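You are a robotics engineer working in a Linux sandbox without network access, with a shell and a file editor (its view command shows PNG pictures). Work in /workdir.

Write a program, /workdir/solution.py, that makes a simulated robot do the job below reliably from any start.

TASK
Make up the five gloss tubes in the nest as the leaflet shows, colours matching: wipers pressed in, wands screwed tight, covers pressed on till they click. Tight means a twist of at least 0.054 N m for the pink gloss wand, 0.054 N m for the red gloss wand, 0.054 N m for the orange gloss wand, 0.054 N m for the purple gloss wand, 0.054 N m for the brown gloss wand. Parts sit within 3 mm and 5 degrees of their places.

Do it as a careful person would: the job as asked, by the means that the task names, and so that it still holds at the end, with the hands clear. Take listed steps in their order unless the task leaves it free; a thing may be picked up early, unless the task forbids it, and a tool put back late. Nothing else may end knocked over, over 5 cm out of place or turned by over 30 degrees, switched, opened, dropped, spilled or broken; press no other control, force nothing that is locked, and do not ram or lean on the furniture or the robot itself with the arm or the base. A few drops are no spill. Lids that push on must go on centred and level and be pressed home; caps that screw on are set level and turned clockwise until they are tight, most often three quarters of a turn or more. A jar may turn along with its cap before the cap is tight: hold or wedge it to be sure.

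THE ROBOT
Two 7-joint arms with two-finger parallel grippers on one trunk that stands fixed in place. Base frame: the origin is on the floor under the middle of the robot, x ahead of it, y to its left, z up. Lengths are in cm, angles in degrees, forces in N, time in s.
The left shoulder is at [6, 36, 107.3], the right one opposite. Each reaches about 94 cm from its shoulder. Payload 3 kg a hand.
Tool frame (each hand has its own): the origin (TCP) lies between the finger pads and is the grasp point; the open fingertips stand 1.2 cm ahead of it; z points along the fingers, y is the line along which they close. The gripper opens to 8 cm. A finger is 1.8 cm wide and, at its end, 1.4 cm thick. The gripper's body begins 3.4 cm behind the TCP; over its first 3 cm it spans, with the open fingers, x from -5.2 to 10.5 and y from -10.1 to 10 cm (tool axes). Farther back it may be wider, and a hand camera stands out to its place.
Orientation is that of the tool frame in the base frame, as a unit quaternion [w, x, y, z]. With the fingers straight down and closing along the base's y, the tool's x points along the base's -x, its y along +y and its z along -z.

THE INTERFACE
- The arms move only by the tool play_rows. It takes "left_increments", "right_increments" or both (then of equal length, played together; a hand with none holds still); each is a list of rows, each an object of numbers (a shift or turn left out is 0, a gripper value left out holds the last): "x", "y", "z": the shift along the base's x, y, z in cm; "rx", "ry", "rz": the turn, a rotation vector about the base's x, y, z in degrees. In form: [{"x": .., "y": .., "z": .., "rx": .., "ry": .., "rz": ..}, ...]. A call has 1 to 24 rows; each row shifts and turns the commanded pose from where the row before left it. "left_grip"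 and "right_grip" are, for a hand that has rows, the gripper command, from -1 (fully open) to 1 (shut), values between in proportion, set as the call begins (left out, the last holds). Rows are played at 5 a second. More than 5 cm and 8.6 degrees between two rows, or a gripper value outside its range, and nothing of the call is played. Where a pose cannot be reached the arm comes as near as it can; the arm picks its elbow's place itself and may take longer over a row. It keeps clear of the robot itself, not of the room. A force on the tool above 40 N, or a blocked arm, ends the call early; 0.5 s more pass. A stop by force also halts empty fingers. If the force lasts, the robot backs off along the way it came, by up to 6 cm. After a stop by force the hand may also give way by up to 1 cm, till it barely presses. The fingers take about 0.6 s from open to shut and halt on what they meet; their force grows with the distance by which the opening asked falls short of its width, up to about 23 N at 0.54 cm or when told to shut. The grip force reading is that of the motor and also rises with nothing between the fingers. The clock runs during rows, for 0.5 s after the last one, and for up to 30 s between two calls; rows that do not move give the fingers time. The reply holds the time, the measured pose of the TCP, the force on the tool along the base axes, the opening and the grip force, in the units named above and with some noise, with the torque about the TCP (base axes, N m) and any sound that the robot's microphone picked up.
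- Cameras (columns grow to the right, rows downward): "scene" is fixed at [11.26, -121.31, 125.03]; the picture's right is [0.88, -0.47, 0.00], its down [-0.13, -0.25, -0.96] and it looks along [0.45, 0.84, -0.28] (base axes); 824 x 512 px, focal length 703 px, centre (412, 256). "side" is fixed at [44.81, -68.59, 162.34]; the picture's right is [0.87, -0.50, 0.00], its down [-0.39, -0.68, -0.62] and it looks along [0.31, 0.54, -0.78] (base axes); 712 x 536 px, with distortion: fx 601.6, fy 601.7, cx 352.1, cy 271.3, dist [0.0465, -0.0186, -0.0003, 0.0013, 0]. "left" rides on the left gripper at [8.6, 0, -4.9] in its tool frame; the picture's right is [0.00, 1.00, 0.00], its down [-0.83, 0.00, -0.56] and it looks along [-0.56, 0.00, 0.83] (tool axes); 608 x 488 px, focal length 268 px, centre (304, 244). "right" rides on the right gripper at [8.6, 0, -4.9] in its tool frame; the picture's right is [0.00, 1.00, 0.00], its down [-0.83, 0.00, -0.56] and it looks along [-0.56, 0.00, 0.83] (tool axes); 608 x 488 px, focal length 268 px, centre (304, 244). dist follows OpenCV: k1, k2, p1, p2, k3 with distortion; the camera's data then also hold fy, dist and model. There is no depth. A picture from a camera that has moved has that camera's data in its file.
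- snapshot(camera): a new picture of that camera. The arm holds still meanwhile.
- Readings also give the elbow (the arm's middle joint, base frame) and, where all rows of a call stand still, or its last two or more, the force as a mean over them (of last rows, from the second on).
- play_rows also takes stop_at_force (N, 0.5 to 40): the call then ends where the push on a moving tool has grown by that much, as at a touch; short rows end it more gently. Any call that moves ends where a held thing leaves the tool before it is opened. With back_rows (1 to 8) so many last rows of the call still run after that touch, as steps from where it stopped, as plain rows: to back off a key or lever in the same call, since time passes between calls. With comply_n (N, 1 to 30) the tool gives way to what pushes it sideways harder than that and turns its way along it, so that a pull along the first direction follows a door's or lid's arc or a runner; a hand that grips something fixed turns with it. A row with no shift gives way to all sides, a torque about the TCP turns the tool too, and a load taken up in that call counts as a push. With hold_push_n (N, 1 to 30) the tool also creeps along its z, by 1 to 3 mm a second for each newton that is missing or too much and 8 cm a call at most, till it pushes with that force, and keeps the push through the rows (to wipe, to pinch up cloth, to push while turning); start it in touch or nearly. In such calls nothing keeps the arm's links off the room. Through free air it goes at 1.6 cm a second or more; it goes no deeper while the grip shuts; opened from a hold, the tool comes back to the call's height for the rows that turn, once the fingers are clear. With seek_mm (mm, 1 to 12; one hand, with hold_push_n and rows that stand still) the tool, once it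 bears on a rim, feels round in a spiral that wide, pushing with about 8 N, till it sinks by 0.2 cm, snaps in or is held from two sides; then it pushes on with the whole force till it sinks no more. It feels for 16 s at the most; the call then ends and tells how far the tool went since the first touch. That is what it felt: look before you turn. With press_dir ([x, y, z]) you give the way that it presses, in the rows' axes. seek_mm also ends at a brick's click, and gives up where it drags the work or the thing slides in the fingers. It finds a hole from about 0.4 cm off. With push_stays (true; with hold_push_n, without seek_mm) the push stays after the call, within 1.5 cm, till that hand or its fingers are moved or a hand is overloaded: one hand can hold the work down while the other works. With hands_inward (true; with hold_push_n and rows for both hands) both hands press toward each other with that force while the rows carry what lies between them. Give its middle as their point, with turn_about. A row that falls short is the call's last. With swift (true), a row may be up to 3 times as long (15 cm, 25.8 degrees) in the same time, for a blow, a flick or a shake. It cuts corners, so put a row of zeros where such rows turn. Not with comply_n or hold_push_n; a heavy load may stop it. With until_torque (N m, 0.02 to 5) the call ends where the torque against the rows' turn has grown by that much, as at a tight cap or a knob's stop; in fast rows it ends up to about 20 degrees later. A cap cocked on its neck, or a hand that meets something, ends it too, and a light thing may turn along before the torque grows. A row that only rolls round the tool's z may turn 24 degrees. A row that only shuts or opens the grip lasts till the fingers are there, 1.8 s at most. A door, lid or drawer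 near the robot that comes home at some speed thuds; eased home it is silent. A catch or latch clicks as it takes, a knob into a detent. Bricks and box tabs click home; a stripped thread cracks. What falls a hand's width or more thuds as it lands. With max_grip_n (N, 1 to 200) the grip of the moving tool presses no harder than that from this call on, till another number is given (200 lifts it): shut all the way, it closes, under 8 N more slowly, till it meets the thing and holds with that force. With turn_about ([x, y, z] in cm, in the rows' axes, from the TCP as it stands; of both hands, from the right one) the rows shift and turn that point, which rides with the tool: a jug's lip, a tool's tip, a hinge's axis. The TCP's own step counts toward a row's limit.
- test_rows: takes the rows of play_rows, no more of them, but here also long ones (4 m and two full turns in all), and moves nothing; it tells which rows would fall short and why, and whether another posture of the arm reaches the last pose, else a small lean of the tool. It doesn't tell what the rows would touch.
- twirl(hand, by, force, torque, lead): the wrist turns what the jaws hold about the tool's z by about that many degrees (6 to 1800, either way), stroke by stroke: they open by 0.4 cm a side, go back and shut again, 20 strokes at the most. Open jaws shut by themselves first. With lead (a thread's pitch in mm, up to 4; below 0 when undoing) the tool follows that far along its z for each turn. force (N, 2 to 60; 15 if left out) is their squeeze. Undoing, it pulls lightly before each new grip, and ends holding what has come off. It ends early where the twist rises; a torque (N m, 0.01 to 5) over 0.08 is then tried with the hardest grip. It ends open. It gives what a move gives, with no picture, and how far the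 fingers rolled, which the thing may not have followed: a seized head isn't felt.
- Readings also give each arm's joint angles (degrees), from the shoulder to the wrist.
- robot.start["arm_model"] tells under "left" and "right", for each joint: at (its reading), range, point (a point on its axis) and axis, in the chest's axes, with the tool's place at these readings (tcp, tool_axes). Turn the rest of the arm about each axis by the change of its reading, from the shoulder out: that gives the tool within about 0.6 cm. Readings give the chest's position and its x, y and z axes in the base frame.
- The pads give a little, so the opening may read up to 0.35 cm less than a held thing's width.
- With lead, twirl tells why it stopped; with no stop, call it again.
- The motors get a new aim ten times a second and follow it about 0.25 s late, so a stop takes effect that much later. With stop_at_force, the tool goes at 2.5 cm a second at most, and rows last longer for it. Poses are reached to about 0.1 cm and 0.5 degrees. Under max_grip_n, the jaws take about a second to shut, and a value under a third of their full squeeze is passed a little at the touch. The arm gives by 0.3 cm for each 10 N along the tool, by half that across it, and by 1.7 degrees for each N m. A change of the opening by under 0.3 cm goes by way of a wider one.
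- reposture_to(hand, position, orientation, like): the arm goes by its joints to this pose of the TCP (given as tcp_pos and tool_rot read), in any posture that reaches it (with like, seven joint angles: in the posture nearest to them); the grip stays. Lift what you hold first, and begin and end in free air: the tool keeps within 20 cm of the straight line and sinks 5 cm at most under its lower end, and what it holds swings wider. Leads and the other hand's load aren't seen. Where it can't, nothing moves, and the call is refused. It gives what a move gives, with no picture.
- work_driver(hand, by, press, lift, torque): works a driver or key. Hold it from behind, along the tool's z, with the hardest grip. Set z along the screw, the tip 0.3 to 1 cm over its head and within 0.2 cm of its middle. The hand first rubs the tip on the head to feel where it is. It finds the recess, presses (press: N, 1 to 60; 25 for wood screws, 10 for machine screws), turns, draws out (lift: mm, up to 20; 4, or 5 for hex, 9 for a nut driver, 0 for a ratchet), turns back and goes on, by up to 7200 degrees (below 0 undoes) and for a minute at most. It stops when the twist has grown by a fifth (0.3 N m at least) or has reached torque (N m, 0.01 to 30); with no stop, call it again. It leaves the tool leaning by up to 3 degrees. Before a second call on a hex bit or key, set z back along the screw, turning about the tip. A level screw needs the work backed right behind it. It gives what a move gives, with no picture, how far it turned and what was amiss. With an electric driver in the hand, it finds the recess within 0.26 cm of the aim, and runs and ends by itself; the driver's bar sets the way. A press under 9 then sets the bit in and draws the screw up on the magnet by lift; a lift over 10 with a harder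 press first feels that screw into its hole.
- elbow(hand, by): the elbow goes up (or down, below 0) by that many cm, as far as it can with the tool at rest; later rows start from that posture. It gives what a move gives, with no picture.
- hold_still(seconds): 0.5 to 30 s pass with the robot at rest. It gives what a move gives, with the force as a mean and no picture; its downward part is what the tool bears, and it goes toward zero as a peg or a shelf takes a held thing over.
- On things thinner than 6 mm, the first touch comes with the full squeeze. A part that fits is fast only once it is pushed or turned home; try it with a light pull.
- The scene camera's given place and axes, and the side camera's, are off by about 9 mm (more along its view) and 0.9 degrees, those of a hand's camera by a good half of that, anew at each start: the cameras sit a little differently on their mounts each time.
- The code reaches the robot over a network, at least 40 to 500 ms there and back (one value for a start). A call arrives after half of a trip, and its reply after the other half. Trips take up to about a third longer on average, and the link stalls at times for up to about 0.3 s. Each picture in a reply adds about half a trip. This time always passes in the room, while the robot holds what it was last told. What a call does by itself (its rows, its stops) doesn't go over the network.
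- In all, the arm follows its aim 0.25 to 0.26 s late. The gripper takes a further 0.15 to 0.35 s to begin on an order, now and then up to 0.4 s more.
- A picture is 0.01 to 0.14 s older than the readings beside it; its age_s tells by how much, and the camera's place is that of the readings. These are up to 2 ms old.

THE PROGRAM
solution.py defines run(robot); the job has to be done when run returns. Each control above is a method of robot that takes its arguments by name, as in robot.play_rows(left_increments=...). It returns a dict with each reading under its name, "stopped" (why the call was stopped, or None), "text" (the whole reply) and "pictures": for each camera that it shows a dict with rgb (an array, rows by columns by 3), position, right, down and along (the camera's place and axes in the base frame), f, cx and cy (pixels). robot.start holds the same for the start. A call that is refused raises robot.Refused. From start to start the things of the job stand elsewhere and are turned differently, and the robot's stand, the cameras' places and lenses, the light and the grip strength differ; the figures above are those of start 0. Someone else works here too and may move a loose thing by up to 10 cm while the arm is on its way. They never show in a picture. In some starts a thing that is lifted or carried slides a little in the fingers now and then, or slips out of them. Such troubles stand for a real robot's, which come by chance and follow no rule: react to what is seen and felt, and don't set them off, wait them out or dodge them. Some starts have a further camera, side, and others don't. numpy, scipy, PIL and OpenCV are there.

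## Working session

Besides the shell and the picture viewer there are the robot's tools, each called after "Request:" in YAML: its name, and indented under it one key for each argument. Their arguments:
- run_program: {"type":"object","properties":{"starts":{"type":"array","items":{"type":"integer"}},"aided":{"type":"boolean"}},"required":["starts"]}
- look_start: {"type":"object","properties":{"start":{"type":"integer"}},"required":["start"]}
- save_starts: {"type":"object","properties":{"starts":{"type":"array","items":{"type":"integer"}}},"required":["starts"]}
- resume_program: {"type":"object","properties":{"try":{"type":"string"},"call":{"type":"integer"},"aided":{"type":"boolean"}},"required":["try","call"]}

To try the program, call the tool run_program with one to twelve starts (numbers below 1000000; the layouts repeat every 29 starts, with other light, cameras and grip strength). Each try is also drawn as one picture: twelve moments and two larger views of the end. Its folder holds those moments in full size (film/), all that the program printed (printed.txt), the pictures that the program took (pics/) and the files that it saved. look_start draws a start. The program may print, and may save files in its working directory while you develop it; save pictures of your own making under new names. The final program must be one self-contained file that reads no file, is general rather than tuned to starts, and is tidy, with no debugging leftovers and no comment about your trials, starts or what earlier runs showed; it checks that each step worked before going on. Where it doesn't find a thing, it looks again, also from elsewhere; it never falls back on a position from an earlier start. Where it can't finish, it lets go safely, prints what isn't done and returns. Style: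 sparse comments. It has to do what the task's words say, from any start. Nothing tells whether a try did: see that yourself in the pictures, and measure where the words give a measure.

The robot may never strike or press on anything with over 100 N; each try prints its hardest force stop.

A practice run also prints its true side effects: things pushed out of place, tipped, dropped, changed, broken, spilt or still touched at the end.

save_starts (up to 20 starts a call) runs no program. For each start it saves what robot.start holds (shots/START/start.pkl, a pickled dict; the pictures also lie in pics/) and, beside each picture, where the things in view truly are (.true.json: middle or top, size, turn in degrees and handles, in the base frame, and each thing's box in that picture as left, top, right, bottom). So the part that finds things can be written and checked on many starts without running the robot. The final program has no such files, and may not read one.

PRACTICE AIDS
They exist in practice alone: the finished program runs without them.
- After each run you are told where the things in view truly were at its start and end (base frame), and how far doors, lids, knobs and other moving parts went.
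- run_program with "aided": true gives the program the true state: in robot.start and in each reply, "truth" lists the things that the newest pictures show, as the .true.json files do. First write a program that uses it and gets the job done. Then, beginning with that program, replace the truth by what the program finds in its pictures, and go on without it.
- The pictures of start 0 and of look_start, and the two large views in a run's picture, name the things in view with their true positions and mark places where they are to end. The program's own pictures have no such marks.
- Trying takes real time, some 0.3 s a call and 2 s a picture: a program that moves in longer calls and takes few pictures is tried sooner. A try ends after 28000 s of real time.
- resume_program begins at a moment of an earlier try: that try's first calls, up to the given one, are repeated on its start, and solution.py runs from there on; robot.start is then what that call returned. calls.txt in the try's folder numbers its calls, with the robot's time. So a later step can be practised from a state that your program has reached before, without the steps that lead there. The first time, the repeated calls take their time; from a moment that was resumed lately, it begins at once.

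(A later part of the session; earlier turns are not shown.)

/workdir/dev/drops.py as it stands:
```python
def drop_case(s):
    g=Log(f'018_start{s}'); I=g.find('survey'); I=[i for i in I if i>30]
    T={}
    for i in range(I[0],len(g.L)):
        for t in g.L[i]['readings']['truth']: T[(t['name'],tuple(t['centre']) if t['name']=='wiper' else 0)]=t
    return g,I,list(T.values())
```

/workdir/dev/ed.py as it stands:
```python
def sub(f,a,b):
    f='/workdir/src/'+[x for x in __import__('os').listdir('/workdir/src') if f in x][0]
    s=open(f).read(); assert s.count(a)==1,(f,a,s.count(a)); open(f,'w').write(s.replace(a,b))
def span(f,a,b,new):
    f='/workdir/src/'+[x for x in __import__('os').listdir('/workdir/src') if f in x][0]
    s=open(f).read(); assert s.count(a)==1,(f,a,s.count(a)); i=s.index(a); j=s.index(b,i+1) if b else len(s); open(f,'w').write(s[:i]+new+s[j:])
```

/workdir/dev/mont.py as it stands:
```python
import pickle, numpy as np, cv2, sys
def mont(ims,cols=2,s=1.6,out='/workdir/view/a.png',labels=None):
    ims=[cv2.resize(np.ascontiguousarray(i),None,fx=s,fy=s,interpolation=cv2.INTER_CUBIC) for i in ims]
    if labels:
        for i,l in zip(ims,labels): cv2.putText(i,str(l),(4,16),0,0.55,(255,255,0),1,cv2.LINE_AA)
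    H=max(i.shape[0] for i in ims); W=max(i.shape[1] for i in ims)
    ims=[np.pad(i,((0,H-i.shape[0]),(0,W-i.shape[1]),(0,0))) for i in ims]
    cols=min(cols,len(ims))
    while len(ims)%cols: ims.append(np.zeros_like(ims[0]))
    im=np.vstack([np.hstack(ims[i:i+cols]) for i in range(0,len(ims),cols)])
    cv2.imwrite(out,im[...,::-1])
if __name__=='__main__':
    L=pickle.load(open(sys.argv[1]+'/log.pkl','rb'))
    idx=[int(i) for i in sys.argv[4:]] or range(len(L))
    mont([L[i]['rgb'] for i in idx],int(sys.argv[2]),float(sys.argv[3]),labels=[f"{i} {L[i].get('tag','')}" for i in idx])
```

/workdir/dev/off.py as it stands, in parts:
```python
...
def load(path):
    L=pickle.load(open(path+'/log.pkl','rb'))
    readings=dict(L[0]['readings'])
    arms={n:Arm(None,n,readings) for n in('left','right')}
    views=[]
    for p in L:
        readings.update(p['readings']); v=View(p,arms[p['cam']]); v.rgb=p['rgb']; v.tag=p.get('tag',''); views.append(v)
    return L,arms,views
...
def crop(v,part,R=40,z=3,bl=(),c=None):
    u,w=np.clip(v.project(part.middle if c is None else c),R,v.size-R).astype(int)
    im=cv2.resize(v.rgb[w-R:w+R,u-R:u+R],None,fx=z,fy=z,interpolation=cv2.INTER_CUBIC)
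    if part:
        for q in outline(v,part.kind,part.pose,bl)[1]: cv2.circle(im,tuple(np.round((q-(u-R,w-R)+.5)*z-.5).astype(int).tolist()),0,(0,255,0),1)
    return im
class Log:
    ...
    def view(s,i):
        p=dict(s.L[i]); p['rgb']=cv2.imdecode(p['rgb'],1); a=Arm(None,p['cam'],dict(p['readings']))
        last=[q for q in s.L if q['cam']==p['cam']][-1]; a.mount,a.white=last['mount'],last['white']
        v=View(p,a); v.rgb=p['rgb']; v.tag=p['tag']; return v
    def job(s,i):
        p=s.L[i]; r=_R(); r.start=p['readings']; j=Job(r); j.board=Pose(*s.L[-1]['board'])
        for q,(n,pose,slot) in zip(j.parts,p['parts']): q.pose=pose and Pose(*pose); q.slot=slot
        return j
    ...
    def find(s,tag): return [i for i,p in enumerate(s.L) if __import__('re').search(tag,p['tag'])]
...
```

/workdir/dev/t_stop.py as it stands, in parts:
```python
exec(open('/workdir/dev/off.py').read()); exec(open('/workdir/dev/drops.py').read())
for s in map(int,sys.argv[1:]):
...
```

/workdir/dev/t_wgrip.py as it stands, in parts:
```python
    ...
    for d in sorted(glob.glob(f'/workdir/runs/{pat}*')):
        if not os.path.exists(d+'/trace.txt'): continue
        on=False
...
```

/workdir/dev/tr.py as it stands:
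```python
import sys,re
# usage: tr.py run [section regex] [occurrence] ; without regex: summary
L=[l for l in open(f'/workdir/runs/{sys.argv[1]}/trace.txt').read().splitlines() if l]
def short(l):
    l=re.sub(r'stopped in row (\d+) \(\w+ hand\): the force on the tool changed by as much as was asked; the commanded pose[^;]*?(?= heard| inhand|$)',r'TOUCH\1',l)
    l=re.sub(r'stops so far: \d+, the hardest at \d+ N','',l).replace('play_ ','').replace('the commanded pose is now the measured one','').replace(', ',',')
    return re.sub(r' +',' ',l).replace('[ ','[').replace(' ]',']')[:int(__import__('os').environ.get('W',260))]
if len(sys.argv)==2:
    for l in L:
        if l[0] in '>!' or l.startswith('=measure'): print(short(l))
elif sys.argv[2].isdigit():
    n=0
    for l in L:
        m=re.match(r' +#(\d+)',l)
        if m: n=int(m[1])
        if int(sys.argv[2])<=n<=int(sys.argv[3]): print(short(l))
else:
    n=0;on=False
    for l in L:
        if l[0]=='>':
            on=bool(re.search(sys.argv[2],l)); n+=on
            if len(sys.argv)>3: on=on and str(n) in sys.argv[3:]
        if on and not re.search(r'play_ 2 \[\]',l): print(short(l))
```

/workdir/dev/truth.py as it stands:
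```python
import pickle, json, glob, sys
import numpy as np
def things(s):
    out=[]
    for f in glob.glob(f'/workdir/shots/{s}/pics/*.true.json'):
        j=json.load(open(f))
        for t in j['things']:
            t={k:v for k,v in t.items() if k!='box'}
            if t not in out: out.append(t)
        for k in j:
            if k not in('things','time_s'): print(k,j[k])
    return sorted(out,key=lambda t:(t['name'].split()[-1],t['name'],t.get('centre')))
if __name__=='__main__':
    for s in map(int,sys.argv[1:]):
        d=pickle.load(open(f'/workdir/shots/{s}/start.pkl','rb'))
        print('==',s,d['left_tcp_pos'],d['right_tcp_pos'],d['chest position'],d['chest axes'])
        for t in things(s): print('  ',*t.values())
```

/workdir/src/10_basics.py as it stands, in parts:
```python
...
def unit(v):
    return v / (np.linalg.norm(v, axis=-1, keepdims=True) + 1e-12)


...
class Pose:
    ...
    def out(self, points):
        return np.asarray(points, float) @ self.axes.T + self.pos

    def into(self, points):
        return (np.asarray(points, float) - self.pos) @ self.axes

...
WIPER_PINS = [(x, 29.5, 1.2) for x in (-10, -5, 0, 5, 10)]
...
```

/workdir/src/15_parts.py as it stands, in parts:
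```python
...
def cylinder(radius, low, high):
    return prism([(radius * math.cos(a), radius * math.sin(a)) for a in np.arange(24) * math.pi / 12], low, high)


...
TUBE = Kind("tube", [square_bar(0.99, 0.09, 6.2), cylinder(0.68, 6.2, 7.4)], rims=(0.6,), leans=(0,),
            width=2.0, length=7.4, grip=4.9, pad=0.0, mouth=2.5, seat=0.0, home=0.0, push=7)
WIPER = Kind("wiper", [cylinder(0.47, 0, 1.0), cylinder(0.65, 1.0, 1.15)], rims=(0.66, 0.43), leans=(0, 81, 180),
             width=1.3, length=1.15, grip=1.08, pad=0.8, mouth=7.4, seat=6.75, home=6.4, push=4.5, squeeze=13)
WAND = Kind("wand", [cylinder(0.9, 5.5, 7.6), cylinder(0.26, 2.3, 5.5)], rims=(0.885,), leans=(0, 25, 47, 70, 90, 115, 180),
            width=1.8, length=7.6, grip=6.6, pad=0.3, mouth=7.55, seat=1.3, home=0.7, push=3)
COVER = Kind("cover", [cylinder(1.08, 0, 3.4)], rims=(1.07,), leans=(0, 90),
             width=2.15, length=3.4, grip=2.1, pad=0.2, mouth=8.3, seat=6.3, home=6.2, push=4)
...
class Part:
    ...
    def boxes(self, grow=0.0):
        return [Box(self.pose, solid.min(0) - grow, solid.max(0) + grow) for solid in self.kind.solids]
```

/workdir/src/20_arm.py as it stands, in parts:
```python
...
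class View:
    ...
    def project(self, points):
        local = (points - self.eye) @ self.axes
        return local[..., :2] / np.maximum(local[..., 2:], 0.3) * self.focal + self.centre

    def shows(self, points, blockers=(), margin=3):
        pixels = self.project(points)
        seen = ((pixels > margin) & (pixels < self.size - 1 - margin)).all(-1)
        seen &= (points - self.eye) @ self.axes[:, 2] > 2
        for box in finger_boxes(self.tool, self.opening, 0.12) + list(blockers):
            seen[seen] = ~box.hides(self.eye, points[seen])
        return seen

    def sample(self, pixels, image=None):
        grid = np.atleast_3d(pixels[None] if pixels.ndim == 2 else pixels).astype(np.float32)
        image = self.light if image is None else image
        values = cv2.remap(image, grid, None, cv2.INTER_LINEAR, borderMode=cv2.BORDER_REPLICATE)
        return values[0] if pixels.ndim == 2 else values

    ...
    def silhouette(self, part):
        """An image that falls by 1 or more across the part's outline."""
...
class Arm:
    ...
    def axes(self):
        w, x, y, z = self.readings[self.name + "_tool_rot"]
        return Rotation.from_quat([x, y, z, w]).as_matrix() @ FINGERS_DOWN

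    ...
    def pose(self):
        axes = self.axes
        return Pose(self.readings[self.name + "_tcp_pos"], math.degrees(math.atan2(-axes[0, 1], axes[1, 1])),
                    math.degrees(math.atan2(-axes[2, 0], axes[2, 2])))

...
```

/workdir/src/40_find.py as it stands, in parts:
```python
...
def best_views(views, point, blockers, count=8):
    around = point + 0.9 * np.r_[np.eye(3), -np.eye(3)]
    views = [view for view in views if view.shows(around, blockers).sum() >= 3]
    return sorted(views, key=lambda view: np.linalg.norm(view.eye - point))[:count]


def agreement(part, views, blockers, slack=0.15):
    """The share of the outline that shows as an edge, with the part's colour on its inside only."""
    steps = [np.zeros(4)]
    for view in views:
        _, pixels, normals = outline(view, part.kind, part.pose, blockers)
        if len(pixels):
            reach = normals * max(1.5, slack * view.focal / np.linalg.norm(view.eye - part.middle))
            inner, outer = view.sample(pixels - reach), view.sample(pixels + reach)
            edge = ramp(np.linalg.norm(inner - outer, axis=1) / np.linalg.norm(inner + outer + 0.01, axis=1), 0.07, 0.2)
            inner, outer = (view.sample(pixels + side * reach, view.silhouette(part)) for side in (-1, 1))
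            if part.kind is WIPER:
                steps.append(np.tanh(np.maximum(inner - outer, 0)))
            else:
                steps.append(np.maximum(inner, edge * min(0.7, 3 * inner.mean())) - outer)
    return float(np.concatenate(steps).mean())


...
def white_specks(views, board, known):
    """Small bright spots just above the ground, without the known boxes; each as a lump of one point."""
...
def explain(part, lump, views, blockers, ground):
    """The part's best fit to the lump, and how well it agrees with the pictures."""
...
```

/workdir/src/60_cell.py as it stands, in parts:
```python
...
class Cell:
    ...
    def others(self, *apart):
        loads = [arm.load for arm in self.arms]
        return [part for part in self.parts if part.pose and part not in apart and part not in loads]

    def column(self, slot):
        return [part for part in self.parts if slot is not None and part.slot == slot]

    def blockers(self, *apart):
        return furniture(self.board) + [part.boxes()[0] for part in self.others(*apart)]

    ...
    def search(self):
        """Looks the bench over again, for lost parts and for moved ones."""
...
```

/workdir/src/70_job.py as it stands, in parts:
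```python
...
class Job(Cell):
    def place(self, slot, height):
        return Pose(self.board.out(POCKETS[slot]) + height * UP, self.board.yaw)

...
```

```bash
cd /workdir && W=200 python dev/tr.py 019_start31 '(pick|insert) white wiper' 13 14 | tail -24; echo; W=170 python dev/tr.py 019_start86 | grep -i -E "wiper" | grep -v -E "^>press" | tail -22
```

```text
 #529 t969.5 l 7 [6.3] [72.45 4.5 85.99] -75.2 -0.1 F[-0.4,0.7,2.2] T-0.01 o1.15 TOUCH5 inhand [0.1 0.02 0.04] tilt 81
 #530 t971.1 l 4 [] [72.3 4.48 86.68] -75.2 -0.1 F[0.7,0.8,-0.1] T-0.01 o1.15 inhand [0.07 -0.03 0.05] tilt 81
 #531 t972.5 l 2 [4.5] [72.33 4.36 86.88] -75.2 0.4 F[0.0,0.4,0.3] T-0.01 o1.15 inhand [0.05 -0.05 0.06] tilt 81
 #532 t974.1 l 4 [4.5] [72.46 4.4 86.42] -75.2 0.4 F[-0.2,-0.2,0.1] T0.0 o1.15 inhand [0.01 0.03 0.02] tilt 81
 #533 t976.9 l 10 [4.5] [72.4 4.39 85.93] -75.2 0.4 F[0.3,-0.1,-0.1] T0.02 o1.15 TOUCH9 inhand [0.09 -0.03 0.01] tilt 77
 #534 t979.2 l 7 [6.3] [72.55 4.33 85.84] -74.9 -0.1 F[0.6,0.3,2.4] T0.01 o1.15 TOUCH7 inhand [0.03 0.03 -0.01] tilt 76
 #535 t980.8 l 4 [] [72.52 4.35 86.75] -74.9 -0.0 F[0.0,0.4,0.2] T-0.03 o1.15 inhand [0.04 -0.04 -0.02] tilt 76
 #536 t982.1 l 2 [4.5] [72.37 4.53 86.84] -74.9 -0.0 F[0.5,-0.4,-0.4] T-0.01 o1.15 inhand [0.03 0.01 -0.01] tilt 76
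 #537 t983.8 l 4 [4.5] [72.34 4.54 86.37] -74.9 -0.0 F[0.1,0.1,-0.2] T-0.01 o1.15 inhand [0.05 0.04 0.06] tilt 76
 #538 t986.3 l 9 [4.5] [72.36 4.48 85.97] -74.9 -0.0 F[0.2,0.4,1.0] T-0.01 o1.15 TOUCH8 inhand [0.08 0.01 -0.04] tilt 76
 #539 t988.4 l 7 [6.3] [72.42 4.54 85.94] -74.9 0.0 F[1.3,-0.2,0.5] T0.01 o1.15 TOUCH6 inhand [0.12 -0.06 -0.01] tilt 74
 #540 t990.0 l 4 [] [72.3 4.6 86.7] -74.9 0.1 F[0.4,0.0,0.0] T-0.01 o1.15 inhand [0.09 -0.03 0.04] tilt 74
 #541 t991.3 l 2 [4.5] [72.42 4.51 86.83] -75.5 0.1 F[0.2,0.2,-1.3] T0.02 o1.15 inhand [0.1 -0.05 0.01] tilt 74
 #542 t993.0 l 4 [4.5] [72.47 4.42 86.34] -74.9 0.1 F[-0.5,0.2,-0.1] T0.0 o1.15 inhand [0.12 -0.01 -0.] tilt 74
 #543 t995.7 l 9 [4.5] [72.48 4.44 85.78] -74.9 -0.1 F[0.0,-0.4,2.8] T-0.03 o1.15 inhand [0.13 -0.02 0.05] tilt 74
 #544 t997.9 l 8 [4.5] [72.49 4.39 85.78] -74.9 -0.2 F[-0.2,0.0,1.2] T0.0 o1.14 TOUCH7 inhand [0.08 -0.02 0.05] tilt 74
 #545 t999.9 l 6 [6.3] [72.5 4.36 85.75] -74.9 -0.0 F[-1.0,0.3,1.7] T0.0 o1.11 TOUCH5 inhand [0.05 -0.02 0.08] tilt 73
 #546 t1001.8 l 5 [] [72.46 4.34 86.71] -74.9 0.0 F[-0.8,0.1,0.5] T-0.03 o1.11 inhand [0.02 -0.08 0.12] tilt 73
 #547 t1003.0 l 2 [4.5] [72.28 4.46 86.87] -75.4 0.0 F[-0.5,-0.2,-0.3] T0.0 o1.11 inhand [0.06 -0. 0.06] tilt 73
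 #548 t1004.7 l 4 [4.5] [72.3 4.49 86.39] -75.4 0.0 F[0.0,-0.1,-1.1] T-0.01 o1.11 inhand [0.08 -0.03 0.04] tilt 73
 #549 t1006.1 l 10 [4.5] [72.29 4.46 86.31] -75.5 0.0 F[-0.6,-0.5,-1.0] T0.0 o0.0 heard: thud stopped in row 3 (left hand): the held thing left the tool; 
!insert white wiper 1: it slipped out of the fingers
 #550 t1007.5 l 3 [] [72.27 4.48 86.6] -75.5 0.0 F[-0.2,-0.3,0.2] T-0.02 o0.0 
 #551 t1009.0 r 3 [] [38.06 -49.98 110.28] 20.0 0.0 F[-0.6,0.4,0.5] T-0.02 o3.02 

=measure white wiper True agree 0.96 at [40.49 23.51 77.04] 0.0 0.0 moved [-0.06 -0.03 0.01] 0.0 
>insert white wiper 3 right skew 0 cost 0.2 from [40.54 23.53 78.91] 90 0 to [52.51 -10.98 85.26] 75 0
>pick white wiper left skew 0 cost 0.3 from [50.54 23.52 78.91] 270 0 to [52.52 -0.98 85.26] 270 0
=measure white wiper True agree 0.96 at [50.52 23.51 77.04] 0.0 0.0 moved [-0.02 -0.01 0.01] 0.0 
>insert white wiper 1 left skew 0 cost 0.3 from [50.54 23.52 78.91] 270 0 to [52.52 -0.98 85.26] 270 0
>pick white wiper left skew 0 cost 0.3 from [55.54 23.52 78.91] 270 0 to [52.53 4.02 85.26] 285 0
=measure white wiper True agree 0.96 at [55.53 23.52 77.04] 0.0 0.0 moved [-0.01 -0. 0.01] 0.0 
>insert white wiper 0 left skew 0 cost 0.3 from [55.54 23.52 78.91] 270 0 to [52.53 4.02 85.26] 285 0
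>pick white wiper left skew 0 cost 0.3 from [60.54 23.52 78.91] 270 0 to [52.51 -15.98 85.26] 270 0
=measure white wiper True agree 0.96 at [60.52 23.52 77.04] 0.0 0.0 moved [-0.03 0. 0.01] 0.0 
>insert white wiper 4 left skew 0 cost 0.3 from [60.54 23.52 78.91] 270 0 to [52.51 -15.98 85.26] 270 0
!insert white wiper 4: it would not go in
>pick white wiper left skew 0 cost 0.3 from [60.54 23.52 78.91] 270 0 to [52.51 -15.98 85.26] 270 0
=measure white wiper True agree 0.96 at [60.5 23.53 77.03] 0.0 0.0 moved [-0.04 0.01 0.01] 0.0 
>insert white wiper 4 left skew 0 cost 0.3 from [60.54 23.52 78.91] 270 0 to [52.51 -15.98 85.26] 270 0
!insert white wiper 4: it would not go in
>plan_stopover white wiper 4 0 
>plan_stopover white wiper 4 20 
>plan_stopover white wiper 4 -20 
>pick white wiper right skew -20 cost 12.7 from [40.94 -36.41 77.45] 313 36 to [38.8 5.3 77.6] 160 36
=measure white wiper True agree 0.56 at [40.03 -35.57 76.32] 340.1 80.9 moved [0.07 0.05 0.] 7.3 
!pick white wiper: it slipped out of the fingers
```

```bash
cd /workdir && W=170 python dev/tr.py 019_start31 '(pick|insert) white wiper' 13 14 | head -22; echo; W=170 python dev/tr.py 019_start86 | grep -n -E "^!" | grep -v choose | head -20;  W=170 python dev/tr.py 019_start86 'insert white wiper 4' 2 | head -16
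```

```text
>pick white wiper left skew 0 cost 1.4 from [71.91 16.74 77.84] 270 0 to [72.39 4.45 85.39] 285 0
 #502 t920.2 l 8 [0.44999999999999996] [71.94 9.65 86.6] -90.2 -0.2 F[-0.6,-0.6,0.2] T0.01 o2.21 
 #503 pic 82
 #505 t923.2 l 6 [0.44999999999999996] [72.05 16.71 86.59] -90.2 -0.2 F[-0.8,-0.8,0.0] T-0.01 o2.21 
 #506 pic 83
=measure white wiper True agree 0.91 at [71.86 16.42 75.86] 0.0 0.0 moved [-0.06 0.08 0.] 0.0 
 #507 t925.3 l 3 [] [71.92 16.79 86.57] -90.2 -0.2 F[-0.1,-0.5,-0.6] T0.02 o2.21 
 #508 t929.8 l 18 [5] [71.85 16.82 78.44] -90.2 -0.2 F[-0.9,-0.4,0.8] T0.0 o2.21 
 #509 t931.5 l 4 [5] [71.87 16.8 77.84] -89.7 0.2 F[-0.5,-1.2,-0.2] T-0.04 o2.21 
 #510 t934.4 l 6 [7,1.0] [71.89 16.84 77.87] -89.7 0.1 F[0.0,0.0,-0.4] T0.0 o1.16 
 #511 t936.5 l 6 [13] [71.89 16.84 77.87] -89.7 0.1 F[-0.4,0.7,0.3] T0.01 o1.15 
 #512 t938.4 l 5 [] [71.77 16.71 79.1] -89.7 0.1 F[-0.1,0.0,0.3] T0.01 o1.15 inhand [-0.01 -0.07 0.03] tilt 80
 #513 t940.8 l 8 [] [71.83 16.69 87.47] -89.7 0.1 F[0.3,0.4,-0.5] T-0.05 o1.15 inhand [0.07 -0.03 -0.04] tilt 80
>insert white wiper 1 left skew 0 cost 1.4 from [71.91 16.74 77.84] 270 0 to [72.39 4.45 85.39] 285 0
 #515 t943.7 l 8 [] [72.39 4.43 87.43] -75.2 0.2 F[-0.1,0.1,-0.2] T0.02 o1.15 inhand [0.03 -0. 0.01] tilt 80
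 #516 t945.2 l 3 [4.5] [72.36 4.43 86.92] -75.3 0.2 F[-0.4,0.8,-0.2] T0.01 o1.15 inhand [0.04 0.03 0.02] tilt 80
 #517 t946.9 l 4 [4.5] [72.36 4.44 86.44] -75.3 0.2 F[-0.6,0.5,-0.4] T0.02 o1.15 inhand [0.05 0.02 -0.] tilt 80
 #518 t949.6 l 10 [4.5] [72.48 4.4 86.02] -75.3 0.1 F[-0.1,1.1,1.6] T-0.01 o1.15 TOUCH9 inhand [0. 0.01 0.01] tilt 80
 #519 t951.7 l 7 [6.3] [72.44 4.46 85.96] -75.2 -0.2 F[0.2,-0.2,1.9] T0.0 o1.15 TOUCH6 inhand [0.04 -0.06 0.07] tilt 80
 #520 t953.3 l 4 [] [72.37 4.45 86.75] -75.2 -0.2 F[-0.2,-0.5,-0.1] T-0.01 o1.15 inhand [0.04 0.01 -0.02] tilt 80
 #521 t954.6 l 2 [4.5] [72.34 4.54 86.84] -74.7 0.3 F[0.5,-0.3,-0.5] T-0.02 o1.15 inhand [0.06 0.04 -0.] tilt 81
 #522 t956.3 l 4 [4.5] [72.39 4.43 86.29] -74.7 0.3 F[-0.1,0.0,0.3] T0.02 o1.15 inhand [0.03 -0.01 0.05] tilt 81

7:!FORCED ('slide','tube',4)
9:!SLID brown tube [0.27 -0.01 -0.62] -3.1
17:!FORCED ('drop','tube',2)
19:!MOVED #146 orange tube [53.3,-5.7,89.0] 0 -> [53.8,-4.8,80.1] 90
20:!insert orange tube 2: dropped on purpose
70:!FORCED ('drop','wiper',4)
72:!insert white wiper 4: dropped on purpose
91:!insert white wiper 4: it would not go in
100:!insert white wiper 4: it would not go in
111:!pick white wiper: it slipped out of the fingers
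121:!MOVED #1006 purple wand [52.5,-11.0,81.8] 0 -> [52.5,-11.0,81.2] 0
127:!MOVED #1058 red wand [52.5,-1.0,81.8] 0 -> [52.5,-1.0,81.2] 0
131:!FORCED ('drop','wand',0)
133:!MOVED #1093 pink wand [55.2,-23.8,90.1] 0 -> [54.8,-20.4,78.6] 47
134:!insert pink wand 0: dropped on purpose
142:!MOVED #1193 pink wand [52.5,4.0,81.8] 0 -> [52.5,4.0,81.2] 0
154:!FORCED ('slide','cover',3)
156:!SLID purple cover [0.29 -0.02 -0.69] -7.6
160:!MOVED #1334 red cover [46.2,-5.7,77.6] 0 -> [37.3,-7.8,77.6] 180
161:!pick red cover: the fingers did not close on it
>insert white wiper 4 left skew 0 cost 0.3 from [60.54 23.52 78.91] 270 0 to [52.51 -15.98 85.26] 270 0
 #611 t901.4 l 15 [] [52.44 -16.02 87.34] -89.8 -0.2 F[-0.7,-0.4,-0.5] T0.03 o1.27 
 #612 t902.6 l 3 [4.5] [52.49 -16.02 86.92] -89.8 -0.2 F[-0.3,-0.4,3.5] T0.01 o1.27 
 #613 t904.2 l 5 [4.5] [52.6 -16.02 86.88] -89.8 -0.3 F[0.1,0.5,1.8] T0.02 o1.27 TOUCH5
 #614 t905.6 l 4 [] [52.6 -15.98 87.45] -89.8 -0.3 F[0.2,0.9,-0.1] T-0.02 o1.27 
 #615 t906.8 l 3 [4.5] [52.6 -16. 86.85] -89.8 0.3 F[0.3,-0.9,2.2] T-0.02 o1.27 
 #616 t908.3 l 5 [4.5] [52.58 -16.04 86.83] -89.8 0.2 F[0.6,0.7,1.8] T0.0 o1.27 TOUCH4
 #617 t909.8 l 4 [] [52.55 -16.02 87.49] -89.8 0.2 F[0.7,-0.5,0.2] T-0.01 o1.27 
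 #618 t911.1 l 3 [4.5] [52.57 -15.89 86.8] -90.3 0.2 F[-0.6,0.2,1.4] T0.02 o1.27 
 #619 t912.6 l 4 [4.5] [52.5 -15.95 86.19] -90.3 0.2 F[-0.2,1.1,0.3] T0.0 o1.27 
 #620 t914.0 l 9 [4.5] [52.52 -15.99 86.05] -90.3 0.2 F[0.1,-0.2,0.4] T-0.01 o1.27 heard: snap TOUCH4
 #621 t915.4 l 4 [] [52.51 -15.94 86.68] -90.3 0.2 F[-0.1,-0.6,-0.1] T-0.01 o1.27 
 #622 t916.4 l 2 [4.5] [52.46 -16.05 86.8] -90.3 0.2 F[0.4,-0.8,0.5] T0.01 o1.27 
 #623 t917.9 l 4 [4.5] [52.51 -15.95 86.27] -89.8 -0.2 F[0.3,0.3,0.4] T-0.01 o1.27 
 #624 t920.0 l 10 [4.5] [52.52 -16.01 86.06] -89.8 -0.2 F[0.1,-0.2,0.6] T0.02 o1.27 TOUCH7
 #625 t921.4 l 4 [] [52.52 -15.95 86.78] -89.8 -0.2 F[0.7,0.8,1.2] T0.04 o1.27 
```

```bash
cd /workdir && cat > dev/t_a.py <<'E'
exec(open('/workdir/dev/off.py').read())
import re
G=Log('019_start31')
print([(t['centre'],t['tilt'],t['yaw']) for t in G.L[83]['readings']['truth'] if t['name']=='wiper'])
o={}
for d in glob.glob('/workdir/runs/01[789]*'):
    ctx=''
    for l in open(d+'/trace.txt'):
        if l[0]=='>': ctx=l
        if ctx.startswith('>pick'):
            m=re.search(r'play_ 6 \[(7, 1.0|200|13|200, 1.0|1.0)\].* o([\d.]+)',l)
            if m: o.setdefault((ctx.split()[2],m[1]),[]).append(float(m[2]))
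for k,v in sorted(o.items()): print(k,len(v),np.percentile(v,[0,10,50,90,100]))
# wipers in necks
for run in ('019_start86','019_start31','019_start33'):
    G=Log(run); idx=G.find('survey'); groups=np.split(idx,np.flatnonzero(np.diff(idx)>1)+1)
    for g in groups[1:]:
        j=G.job(g[0]); 
        if not any(p.kind is TUBE and p.slot is not None for p in j.parts) or any(p.kind is WAND and p.slot is not None for p in j.parts): continue
        V=[G.view(i) for i in g[:16]]; out=[]
        for s in range(5):
            if not j.column(s): continue
            p=Part(WIPER,'white',j.place(s,WIPER.seat)); bl=j.blockers(p,*j.column(s))
            out.append(f"{s}:{len(j.column(s))} {agreement(p,best_views(V,p.middle,bl,5),bl):.2f}")
        print(run,g[0],out)
E
python dev/t_a.py
```

```text
[([72.5, -6.0, 83.7], 0, 107.0), ([72.5, -1.0, 83.7], 0, 112.0), ([71.9, 16.4, 76.4], 81, 164.0), ([72.5, 9.0, 83.7], 0, 119.0)]
('cover', '200') 19 [0.   2.07 2.13 2.16 2.19]
('cover', '200, 1.0') 67 [0.   2.07 2.11 2.15 2.18]
('cover', '7, 1.0') 19 [0.   2.11 2.15 2.18 2.19]
('tube', '200') 27 [0.   1.15 1.97 1.98 2.02]
('tube', '200, 1.0') 62 [1.93 1.94 1.97 2.   2.01]
('tube', '7, 1.0') 27 [0.   1.17 1.99 2.01 2.02]
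('wand', '200') 19 [1.71 1.73 1.75 1.8  1.82]
('wand', '200, 1.0') 68 [1.7  1.73 1.75 1.79 1.83]
('wand', '7, 1.0') 19 [1.75 1.76 1.77 1.82 1.85]
('wiper', '13') 26 [1.15 1.22 1.25 1.27 1.66]
('wiper', '200, 1.0') 80 [0.91 1.16 1.2  1.22 1.24]
('wiper', '7, 1.0') 26 [1.16 1.25 1.27 1.29 1.67]
019_start86 30 ['3:1 0.17', '4:1 0.14']
019_start86 54 ['0:1 0.19', '1:1 0.18', '3:1 0.25', '4:1 0.12']
019_start86 104 ['0:1 0.25', '1:1 0.20', '3:1 0.22', '4:1 0.58']
019_start86 128 ['0:2 0.60', '1:2 0.63', '3:2 0.60', '4:1 0.66']
019_start86 146 ['0:2 0.70', '1:2 0.66', '3:2 0.69', '4:1 0.62']
019_start86 167 ['0:2 0.67', '1:2 0.66', '3:2 0.69', '4:1 0.70']
019_start31 42 ['0:1 0.24', '1:1 0.20', '2:1 0.21', '3:1 0.15', '4:2 0.63']
019_start31 62 ['0:1 0.19', '1:1 0.19', '2:2 0.61', '3:1 0.26', '4:2 0.59']
019_start31 84 ['0:2 0.65', '1:1 0.19', '2:2 0.63', '3:2 0.63', '4:2 0.61']
019_start33 63 ['0:1 0.18', '1:1 0.18', '2:1 0.26', '3:1 0.24', '4:1 0.13']
019_start33 85 ['0:1 0.28', '1:1 0.19', '2:2 0.62', '3:2 0.63', '4:1 0.21']
```

```bash
cd /workdir && cat dev/drop_tail.py dev/t_wip.py dev/drops.py dev/t_stop.py
```

```text
def _run(robot):
    j = Job(robot); _JOB[0] = j
    j.identify(j.find_board())
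    rng = np.random.default_rng(int(abs(robot.start['left_tcp_pos'][0]) * 100))
    W = [p for p in j.parts if p.kind is WIPER]; D = [p for p in j.parts if p.kind is WAND]
    jobs = [(W[0], (-8, 14, 10), 55), (W[1], (4.3, 7.5, 6), 0), (W[2], (-8, 40, 5), rng.choice([0, 55])), (W[3], (9, 15, 14), -50), (W[4], (-5, 26, 10), 30),
            (D[0], (-6, -14, 15), 4), (D[1], (7, -16, 15), -4)]
    for p, at, lean in jobs:
        try:
            plan = j.plan(p, j.place(2, p.kind.seat), 2); j.pick(p, plan); a = plan.arm
            tool = Pose(j.board.out(at) + np.r_[rng.normal(size=2) * (at[2] > 6) * 2, 0], -90 * a.side, lean)
            j.hover(a, tool); a.feel(tool, 3, 1.0)
            a.load = None; p.pose = None; a.jaws(3); j.rise(a)
        except Setback as e:
            print(e); a.load = None; p.pose = None; a.jaws(3)
    j.search()
    T = {tuple(t['centre']): t for q in _LOG[-16:] for t in q['readings']['truth'] if t['name'] == 'wiper'}
    a = j.arms[0]
    for c, t in T.items():
        print(j.board.into(c), t['tilt'])
        _CTX[0] = f'close {list(c)}'
        with suppress(Setback): j.look_over(a, Pose(c, -90), np.array(c), 2.2, True)
exec(open('/workdir/dev/off.py').read()); exec(open('/workdir/dev/drops.py').read())
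exec(sys.argv[1])
for s in (2,3,4,7):
    g,I,T=drop_case(s); j=g.job(len(g.L)-1); vs=[g.view(i) for i in I]
    for p in j.parts:
        if p.kind is WIPER: p.pose=None
    known=[b for p in j.others() for b in p.boxes(.2)]; bl=j.blockers(); false=[]
    for lump in white_specks(vs,j.board,furniture(j.board),known):
        t=min([t for t in T if t['name']=='wiper'],key=lambda t:np.linalg.norm(t['centre']-lump[0])); real=np.linalg.norm(t['centre']-lump[0])<1
        out=[]
        for V in [vs]+[[g.view(i) for i,p in enumerate(g.L) if p['tag']==f"close {t['centre']}"]]*int(real):
            R=[]
            for lean in (0,81,180):
                WIPER.leans=(lean,); R.append(explain(Part(WIPER,'white'),lump,V,bl,j.ground))
            sc,p=max(R,key=lambda r:r[0])
            out+=[np.array([r[0] for r in R]),round(p.pose.lean),'OK ' if abs(p.pose.lean-t['tilt'])<15 else 'BAD',p.pose.out(.575*UP)-t['centre']]
        if real: print(s,round(j.board.into(lump[0])[2]),t['tilt'],*out)
        else: false.append(f'{np.round(j.board.into(lump[0])[:2]).astype(int).tolist()}:{sc:.2f}')
    print('   other',*false)
def drop_case(s):
    g=Log(f'018_start{s}'); I=g.find('survey'); I=[i for i in I if i>30]
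    T={}
    for i in range(I[0],len(g.L)):
        for t in g.L[i]['readings']['truth']: T[(t['name'],tuple(t['centre']) if t['name']=='wiper' else 0)]=t
    return g,I,list(T.values())
exec(open('/workdir/dev/off.py').read()); exec(open('/workdir/dev/drops.py').read())
for s in map(int,sys.argv[1:]):
    g,I,T=drop_case(s); j=g.job(len(g.L)-1); vs=[g.view(i) for i in I]
    lost=[p for p in j.parts if p.kind is WIPER or str(p) in('pink wand','red wand')]
    for p in lost: p.pose=None
    t=time.time(); j.identify(vs); print('==',s,round(time.time()-t))
    for k,p in enumerate(j.parts[:5]): p.slot=k; p.pose=j.place(k,0)
    for p in lost:
        if not p.pose: print(p,'not found'); continue
        t=min(T,key=lambda t:np.linalg.norm(p.pose.out(UP*p.kind.length/2)-t['centre']))
        line=f"{p} {j.board.into(p.middle)} {p.pose.lean:.0f}/{t['tilt']} err {np.linalg.norm(p.pose.out(UP*p.kind.length/2)-t['centre']):.2f}"; keep=p.pose; t=time.time()
        for k in range(4):
            d=j.plan(p,j.place(1,p.kind.seat),1); plan=d or next(filter(None,(j.plan_stopover(p,1,k) for k in SKEWS)),None)
            if not plan: line+=' NONE'; break
            a,c=plan.tools; line+=f' {plan.arm.name[0]}{plan.cost:.1f}({wrap(a.yaw):.0f},{a.lean:.0f}>{wrap(c.yaw):.0f},{c.lean:.0f})'
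            if d: break
            q=replace(p,pose=plan.target).turned(-plan.skew); line+=f"skew{plan.skew}"*bool(plan.skew); l=min(p.kind.leans,key=lambda l:abs(l-abs(q.pose.lean)))*np.sign(q.pose.lean)
            q=q.centred(q.middle,q.pose.yaw,l); p.pose=q.pose.raised(j.board.pos[2]-q.pose.out(np.concatenate(p.kind.solids))[:,2].min())
        p.pose=keep; print(line,f'{time.time()-t:.0f}s')
```

```bash
cd /workdir && cat > dev/t_wip2.py <<'E'
exec(open('/workdir/dev/off.py').read()); exec(open('/workdir/dev/drops.py').read())
exec(sys.argv[1] if len(sys.argv)>1 else '')
ims=[]
for s in (2,3,4,7):
    g,I,T=drop_case(s); j=g.job(len(g.L)-1); vs=[g.view(i) for i in I]
    for p in j.parts:
        if p.kind is WIPER: p.pose=None
    known=[b for p in j.others() for b in p.boxes(.2)]; bl=j.blockers(); false=[]
    lumps=white_specks(vs,j.board,known)
    for t in [t for t in T if t['name']=='wiper']:
        d=[np.linalg.norm(t['centre']-l[0]) for l in lumps]; k=int(np.argmin(d))
        if d[k]>1: print(s,j.board.into(t['centre']),t['tilt'],'no speck'); continue
        lump=lumps[k]; out=[]
        C=[g.view(i) for i,p in enumerate(g.L) if p['tag']==f"close {t['centre']}"]
        for V in (vs,C):
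            R=[]
            for lean in (0,81,180):
                WIPER.leans=(lean,); R.append(explain(Part(WIPER,'white'),lump,V,bl,j.ground))
            sc,p=max(R,key=lambda r:r[0])
            out+=[np.array([r[0] for r in R]),'OK ' if abs(p.pose.lean-t['tilt'])<15 else 'BAD']
        print(s,j.board.into(lump[0]).round(),t['tilt'],*out,len(C))
        if C and len(ims)<40: ims+=[crop(v,None,22,4,c=np.array(t['centre'])) for v in (C*5)[:5]]
rows=[np.hstack(ims[i:i+10]) for i in range(0,40,10)]
cv2.imwrite('view/a.png',np.vstack(rows)[...,::-1])
E
python dev/t_wip2.py
```

```text
2 [-4. 13.  1.] 81 [0.76 0.9  0.69] OK  [0.72 0.97 0.73] OK  5
2 [5. 8. 4.] 0 [0.72 0.54 0.4 ] OK  [0.34 0.5  0.32] BAD 5
2 [-7. 36.  0.] 81 [0.68 0.65 0.69] BAD [0.92 0.91 0.8 ] BAD 5
2 [ 5. 15.  1.] 81 [0.81 0.91 0.73] OK  [0.83 0.94 0.79] OK  5
3 [-6. 15.  1.] 180 [0.76 0.7  0.93] OK  [0.84 0.72 0.97] OK  5
3 [5. 8. 4.] 0 [0.74 0.59 0.42] OK  [0.43 0.48 0.37] BAD 5
3 [-7. 40.  0.] 81 [0.56 0.54 0.47] BAD [0.62 0.66 0.53] OK  5
3 [ 9. 16.  1.] 180 [0.82 0.76 0.95] OK  [0.8  0.7  0.97] OK  5
4 [-10.  13.   1.] 180 [0.71 0.69 0.92] OK  [0.84 0.71 0.97] OK  5
4 [4. 7. 4.] 0 [0.66 0.49 0.36] OK  [0.33 0.55 0.5 ] BAD 5
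4 [-8. 40.  0.] 0 [0.84 0.49 0.48] OK  [0.84 0.61 0.55] OK  5
4 [12. 16.  1.] 180 [0.83 0.71 0.93] OK  [0.67 0.71 0.97] OK  5
7 [-10.  14.   1.] 180 [0.73 0.72 0.93] OK  [0.86 0.71 0.97] OK  5
7 [5. 8. 4.] 0 [0.68 0.53 0.4 ] OK  [0.78 0.52 0.5 ] OK  5
7 [-10.  38.   0.] 81 [0.38 0.39 0.4 ] BAD [0.62 0.58 0.53] BAD 5
7 [10. 12.  1.] 180 [0.79 0.71 0.91] OK  [0.76 0.7  0.97] OK  5
```

View /workdir/view/a.png

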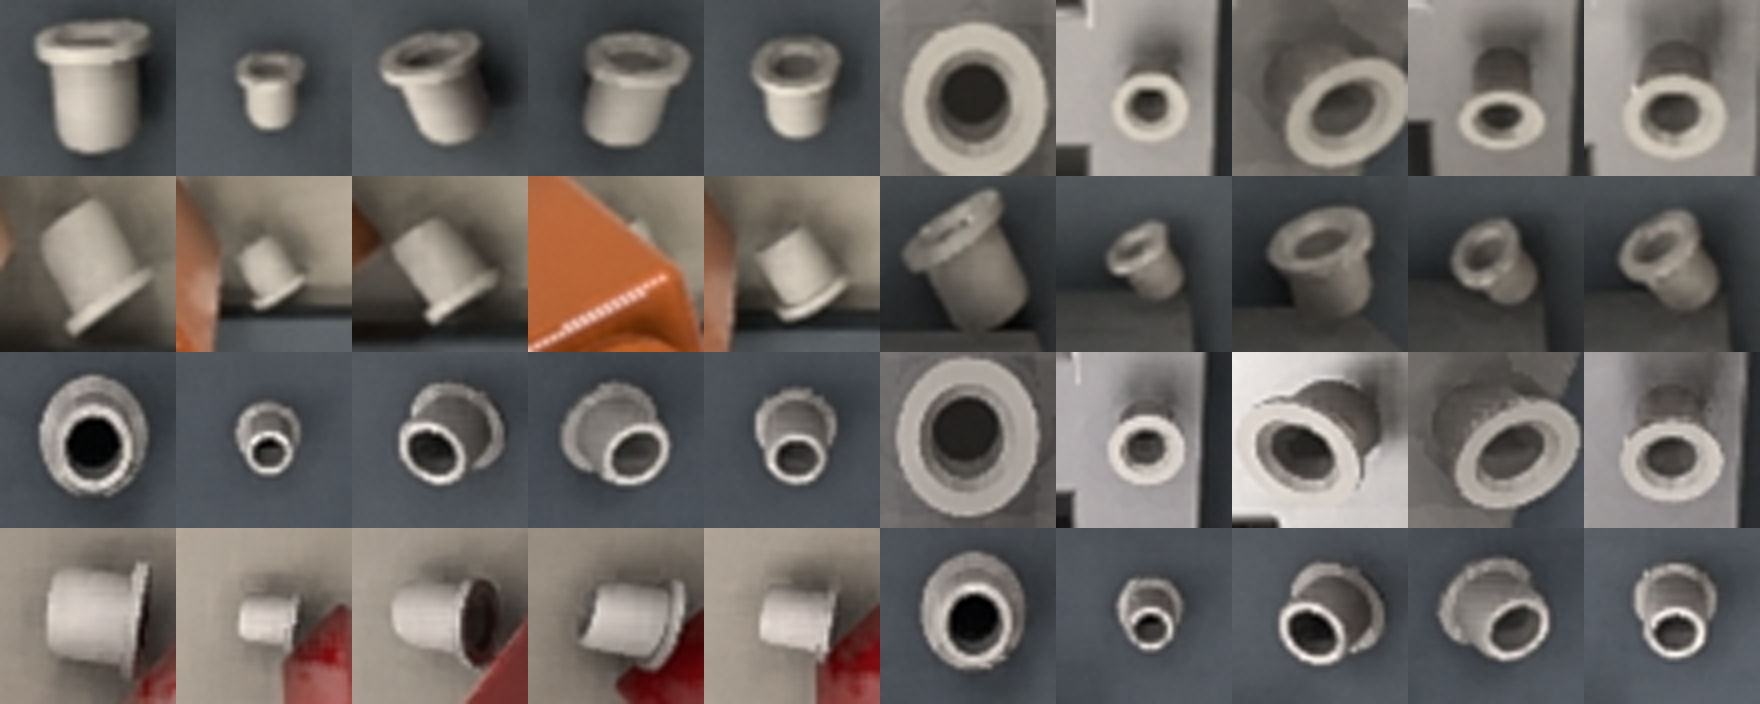

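```bash
cd /workdir && cat > dev/p_bore.py <<'E'
def bore_shows(part, views, blockers):
    steps = [np.zeros(4)]
    for view, (height, facing, radii) in itertools.product(views, ((0, -1, (0.2, 0.38)), (WIPER.length, 1, (0.3, 0.54)))):
        inner, outer = (part.pose.out(cylinder(radius, height, height)) for radius in radii)
        seen = view.shows(outer, blockers) & (facing * unit(view.eye - outer) @ part.pose.axes[:, 2] > 0.45)
        dark, light = (view.sample(view.project(ring), view.silhouette(part)) for ring in (inner, outer))
        steps.append(np.tanh(2 * (light - dark))[seen])
    return float(np.concatenate(steps).mean())
_ex=explain
def explain(part,lump,views,bl,ground):
    s,p=_ex(part,lump,views,bl,ground)
    return s+0.5*bore_shows(p,best_views(views,lump.mean(0),bl),bl),p
E
python dev/t_wip2.py "exec(open('dev/p_bore.py').read())"
```

```text
2 [-4. 13.  1.] 81 [0.35 1.02 0.36] OK  [0.3  1.14 0.44] OK  5
2 [5. 8. 4.] 0 [1.12 0.55 0.49] OK  [0.23 0.5  0.64] BAD 5
2 [-7. 36.  0.] 81 [0.25 0.66 0.35] OK  [0.6  0.91 0.67] OK  5
2 [ 5. 15.  1.] 81 [0.41 1.   0.35] OK  [0.38 1.18 0.51] OK  5
3 [-6. 15.  1.] 180 [0.71 0.93 1.43] OK  [0.76 0.79 1.47] OK  5
3 [5. 8. 4.] 0 [1.06 0.74 0.49] OK  [0.39 0.7  0.61] BAD 5
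3 [-7. 40.  0.] 81 [0.28 0.54 0.26] OK  [0.2  0.6  0.19] OK  5
3 [ 9. 16.  1.] 180 [0.7  0.92 1.38] OK  [0.73 0.8  1.46] OK  5
4 [-10.  13.   1.] 180 [0.63 1.   1.41] OK  [0.8  0.71 1.47] OK  5
4 [4. 7. 4.] 0 [1.08 0.63 0.59] OK  [0.14 0.83 0.69] BAD 5
4 [-8. 40.  0.] 0 [1.32 0.49 0.22] OK  [1.3  0.61 0.64] OK  5
4 [12. 16.  1.] 180 [0.73 0.8  1.39] OK  [0.6  0.74 1.46] OK  5
7 [-10.  14.   1.] 180 [0.66 1.   1.42] OK  [0.8  0.71 1.47] OK  5
7 [5. 8. 4.] 0 [1.02 0.24 0.49] OK  [1.26 0.55 0.68] OK  5
7 [-10.  38.   0.] 81 [0.26 0.7  0.06] OK  [0.23 0.29 0.2 ] OK  5
7 [10. 12.  1.] 180 [0.72 0.89 1.35] OK  [0.69 0.64 1.47] OK  5
```

```bash
cd /workdir && cat > dev/e.py <<'E'
exec(open('/workdir/dev/ed.py').read())
sub('40_','''def agreement(part''','''def bore_contrast(wiper, views, blockers):
    """From -1 to 1: how far the wiper's ends show as light rings around a dark hole."""
    ends, steps = ((0, -1, (0.2, 0.38)), (WIPER.length, 1, (0.3, 0.54))), [np.zeros(4)]
    for view, (height, facing, radii) in itertools.product(views, ends):
        hole, ring = (wiper.pose.out(cylinder(radius, height, height)) for radius in radii)
        seen = view.shows(ring, blockers) & (facing * unit(view.eye - ring) @ wiper.pose.axes[:, 2] > 0.45)
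        dark, light = (view.sample(view.project(circle), view.whiteness) for circle in (hole, ring))
        steps.append(np.tanh(6 * (light - dark))[seen])
    return float(np.concatenate(steps).mean())


def agreement(part''')
sub('40_','''    return float(np.concatenate(steps).mean())


def right_shade''','''    share = float(np.concatenate(steps).mean())
    return share + 0.3 * bore_contrast(part, views, blockers) if part.kind is WIPER else share


def right_shade''')
E
python dev/e.py; python dev/t_a.py | grep ^019; cat > dev/t_b.py <<'E'
exec(open('/workdir/dev/off.py').read())
for run in ('019_start86','019_start31','019_start33','017_start58','017_start63','017_start76','017_start80'):
    G=Log(run); idx=G.find('survey'); groups=np.split(idx,np.flatnonzero(np.diff(idx)>1)+1)
    for g in (groups[0],groups[-1]):
        j=G.job(g[0]); V=[G.view(i) for i in g[:16]]; out=[]
        for p in j.parts:
            if p.kind is WIPER: p.pose=None
        for pin in j.board.out(WIPER_PINS):
            p=Part(WIPER,'white',Pose(pin)); bl=j.blockers(p); out.append(agreement(p,best_views(V,p.middle,bl,5),bl))
        print(run,g[0],np.array(out),end=' ')
    print()
    out=[]
    for p in j.parts:
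        if p.kind in (TUBE,COVER) and p.slot is not None:
            bl=j.blockers(p,*j.column(p.slot)); out.append(agreement(p,best_views(V,p.middle,bl,5),bl))
    print('   inspect',np.array(out))
E
python dev/t_b.py
```

```text
019_start86 30 ['3:1 0.27', '4:1 0.26']
019_start86 54 ['0:1 0.31', '1:1 0.31', '3:1 0.29', '4:1 0.20']
019_start86 104 ['0:1 0.26', '1:1 0.35', '3:1 0.27', '4:1 0.40']
019_start86 128 ['0:2 0.60', '1:2 0.65', '3:2 0.67', '4:1 0.77']
019_start86 146 ['0:2 0.82', '1:2 0.72', '3:2 0.69', '4:1 0.67']
019_start86 167 ['0:2 0.67', '1:2 0.63', '3:2 0.71', '4:1 0.74']
019_start31 42 ['0:1 0.29', '1:1 0.28', '2:1 0.28', '3:1 0.24', '4:2 0.82']
019_start31 62 ['0:1 0.31', '1:1 0.32', '2:2 0.64', '3:1 0.31', '4:2 0.57']
019_start31 84 ['0:2 0.71', '1:1 0.25', '2:2 0.59', '3:2 0.59', '4:2 0.70']
019_start33 63 ['0:1 0.31', '1:1 0.29', '2:1 0.34', '3:1 0.33', '4:1 0.23']
019_start33 85 ['0:1 0.29', '1:1 0.24', '2:2 0.61', '3:2 0.69', '4:1 0.30']
019_start86 4 [1.17 1.23 1.1  0.95 1.17] 019_start86 291 [0.11 0.11 0.15 0.16 0.19] 
   inspect [0.42 0.5  0.4  0.67 0.64 0.65 0.62]
019_start31 2 [1.21 1.22 1.19 1.21 1.22] 019_start31 222 [0.11 0.14 0.13 0.18 0.14] 
   inspect [0.34 0.85 0.66 0.43 0.43 0.52 0.64 0.64]
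019_start33 2 [1.19 1.22 1.24 1.19 1.15] 019_start33 191 [0.14 0.16 0.08 0.07 0.06] 
   inspect [0.51 0.43 0.42 0.49 0.39 0.7  0.66 0.72 0.67 0.66]
017_start58 2 [1.18 1.24 1.19 1.25 1.22] 017_start58 2 [1.18 1.24 1.19 1.25 1.22] 
   inspect []
017_start63 2 [1.2  1.23 1.2  1.25 1.24] 017_start63 2 [1.2  1.23 1.2  1.25 1.24] 
   inspect []
017_start76 4 [1.23 1.22 1.2  1.24 1.23] 017_start76 4 [1.23 1.22 1.2  1.24 1.23] 
   inspect []
017_start80 2 [1.25 1.22 1.25 1.21 1.22] 017_start80 2 [1.25 1.22 1.25 1.21 1.22] 
   inspect []
```

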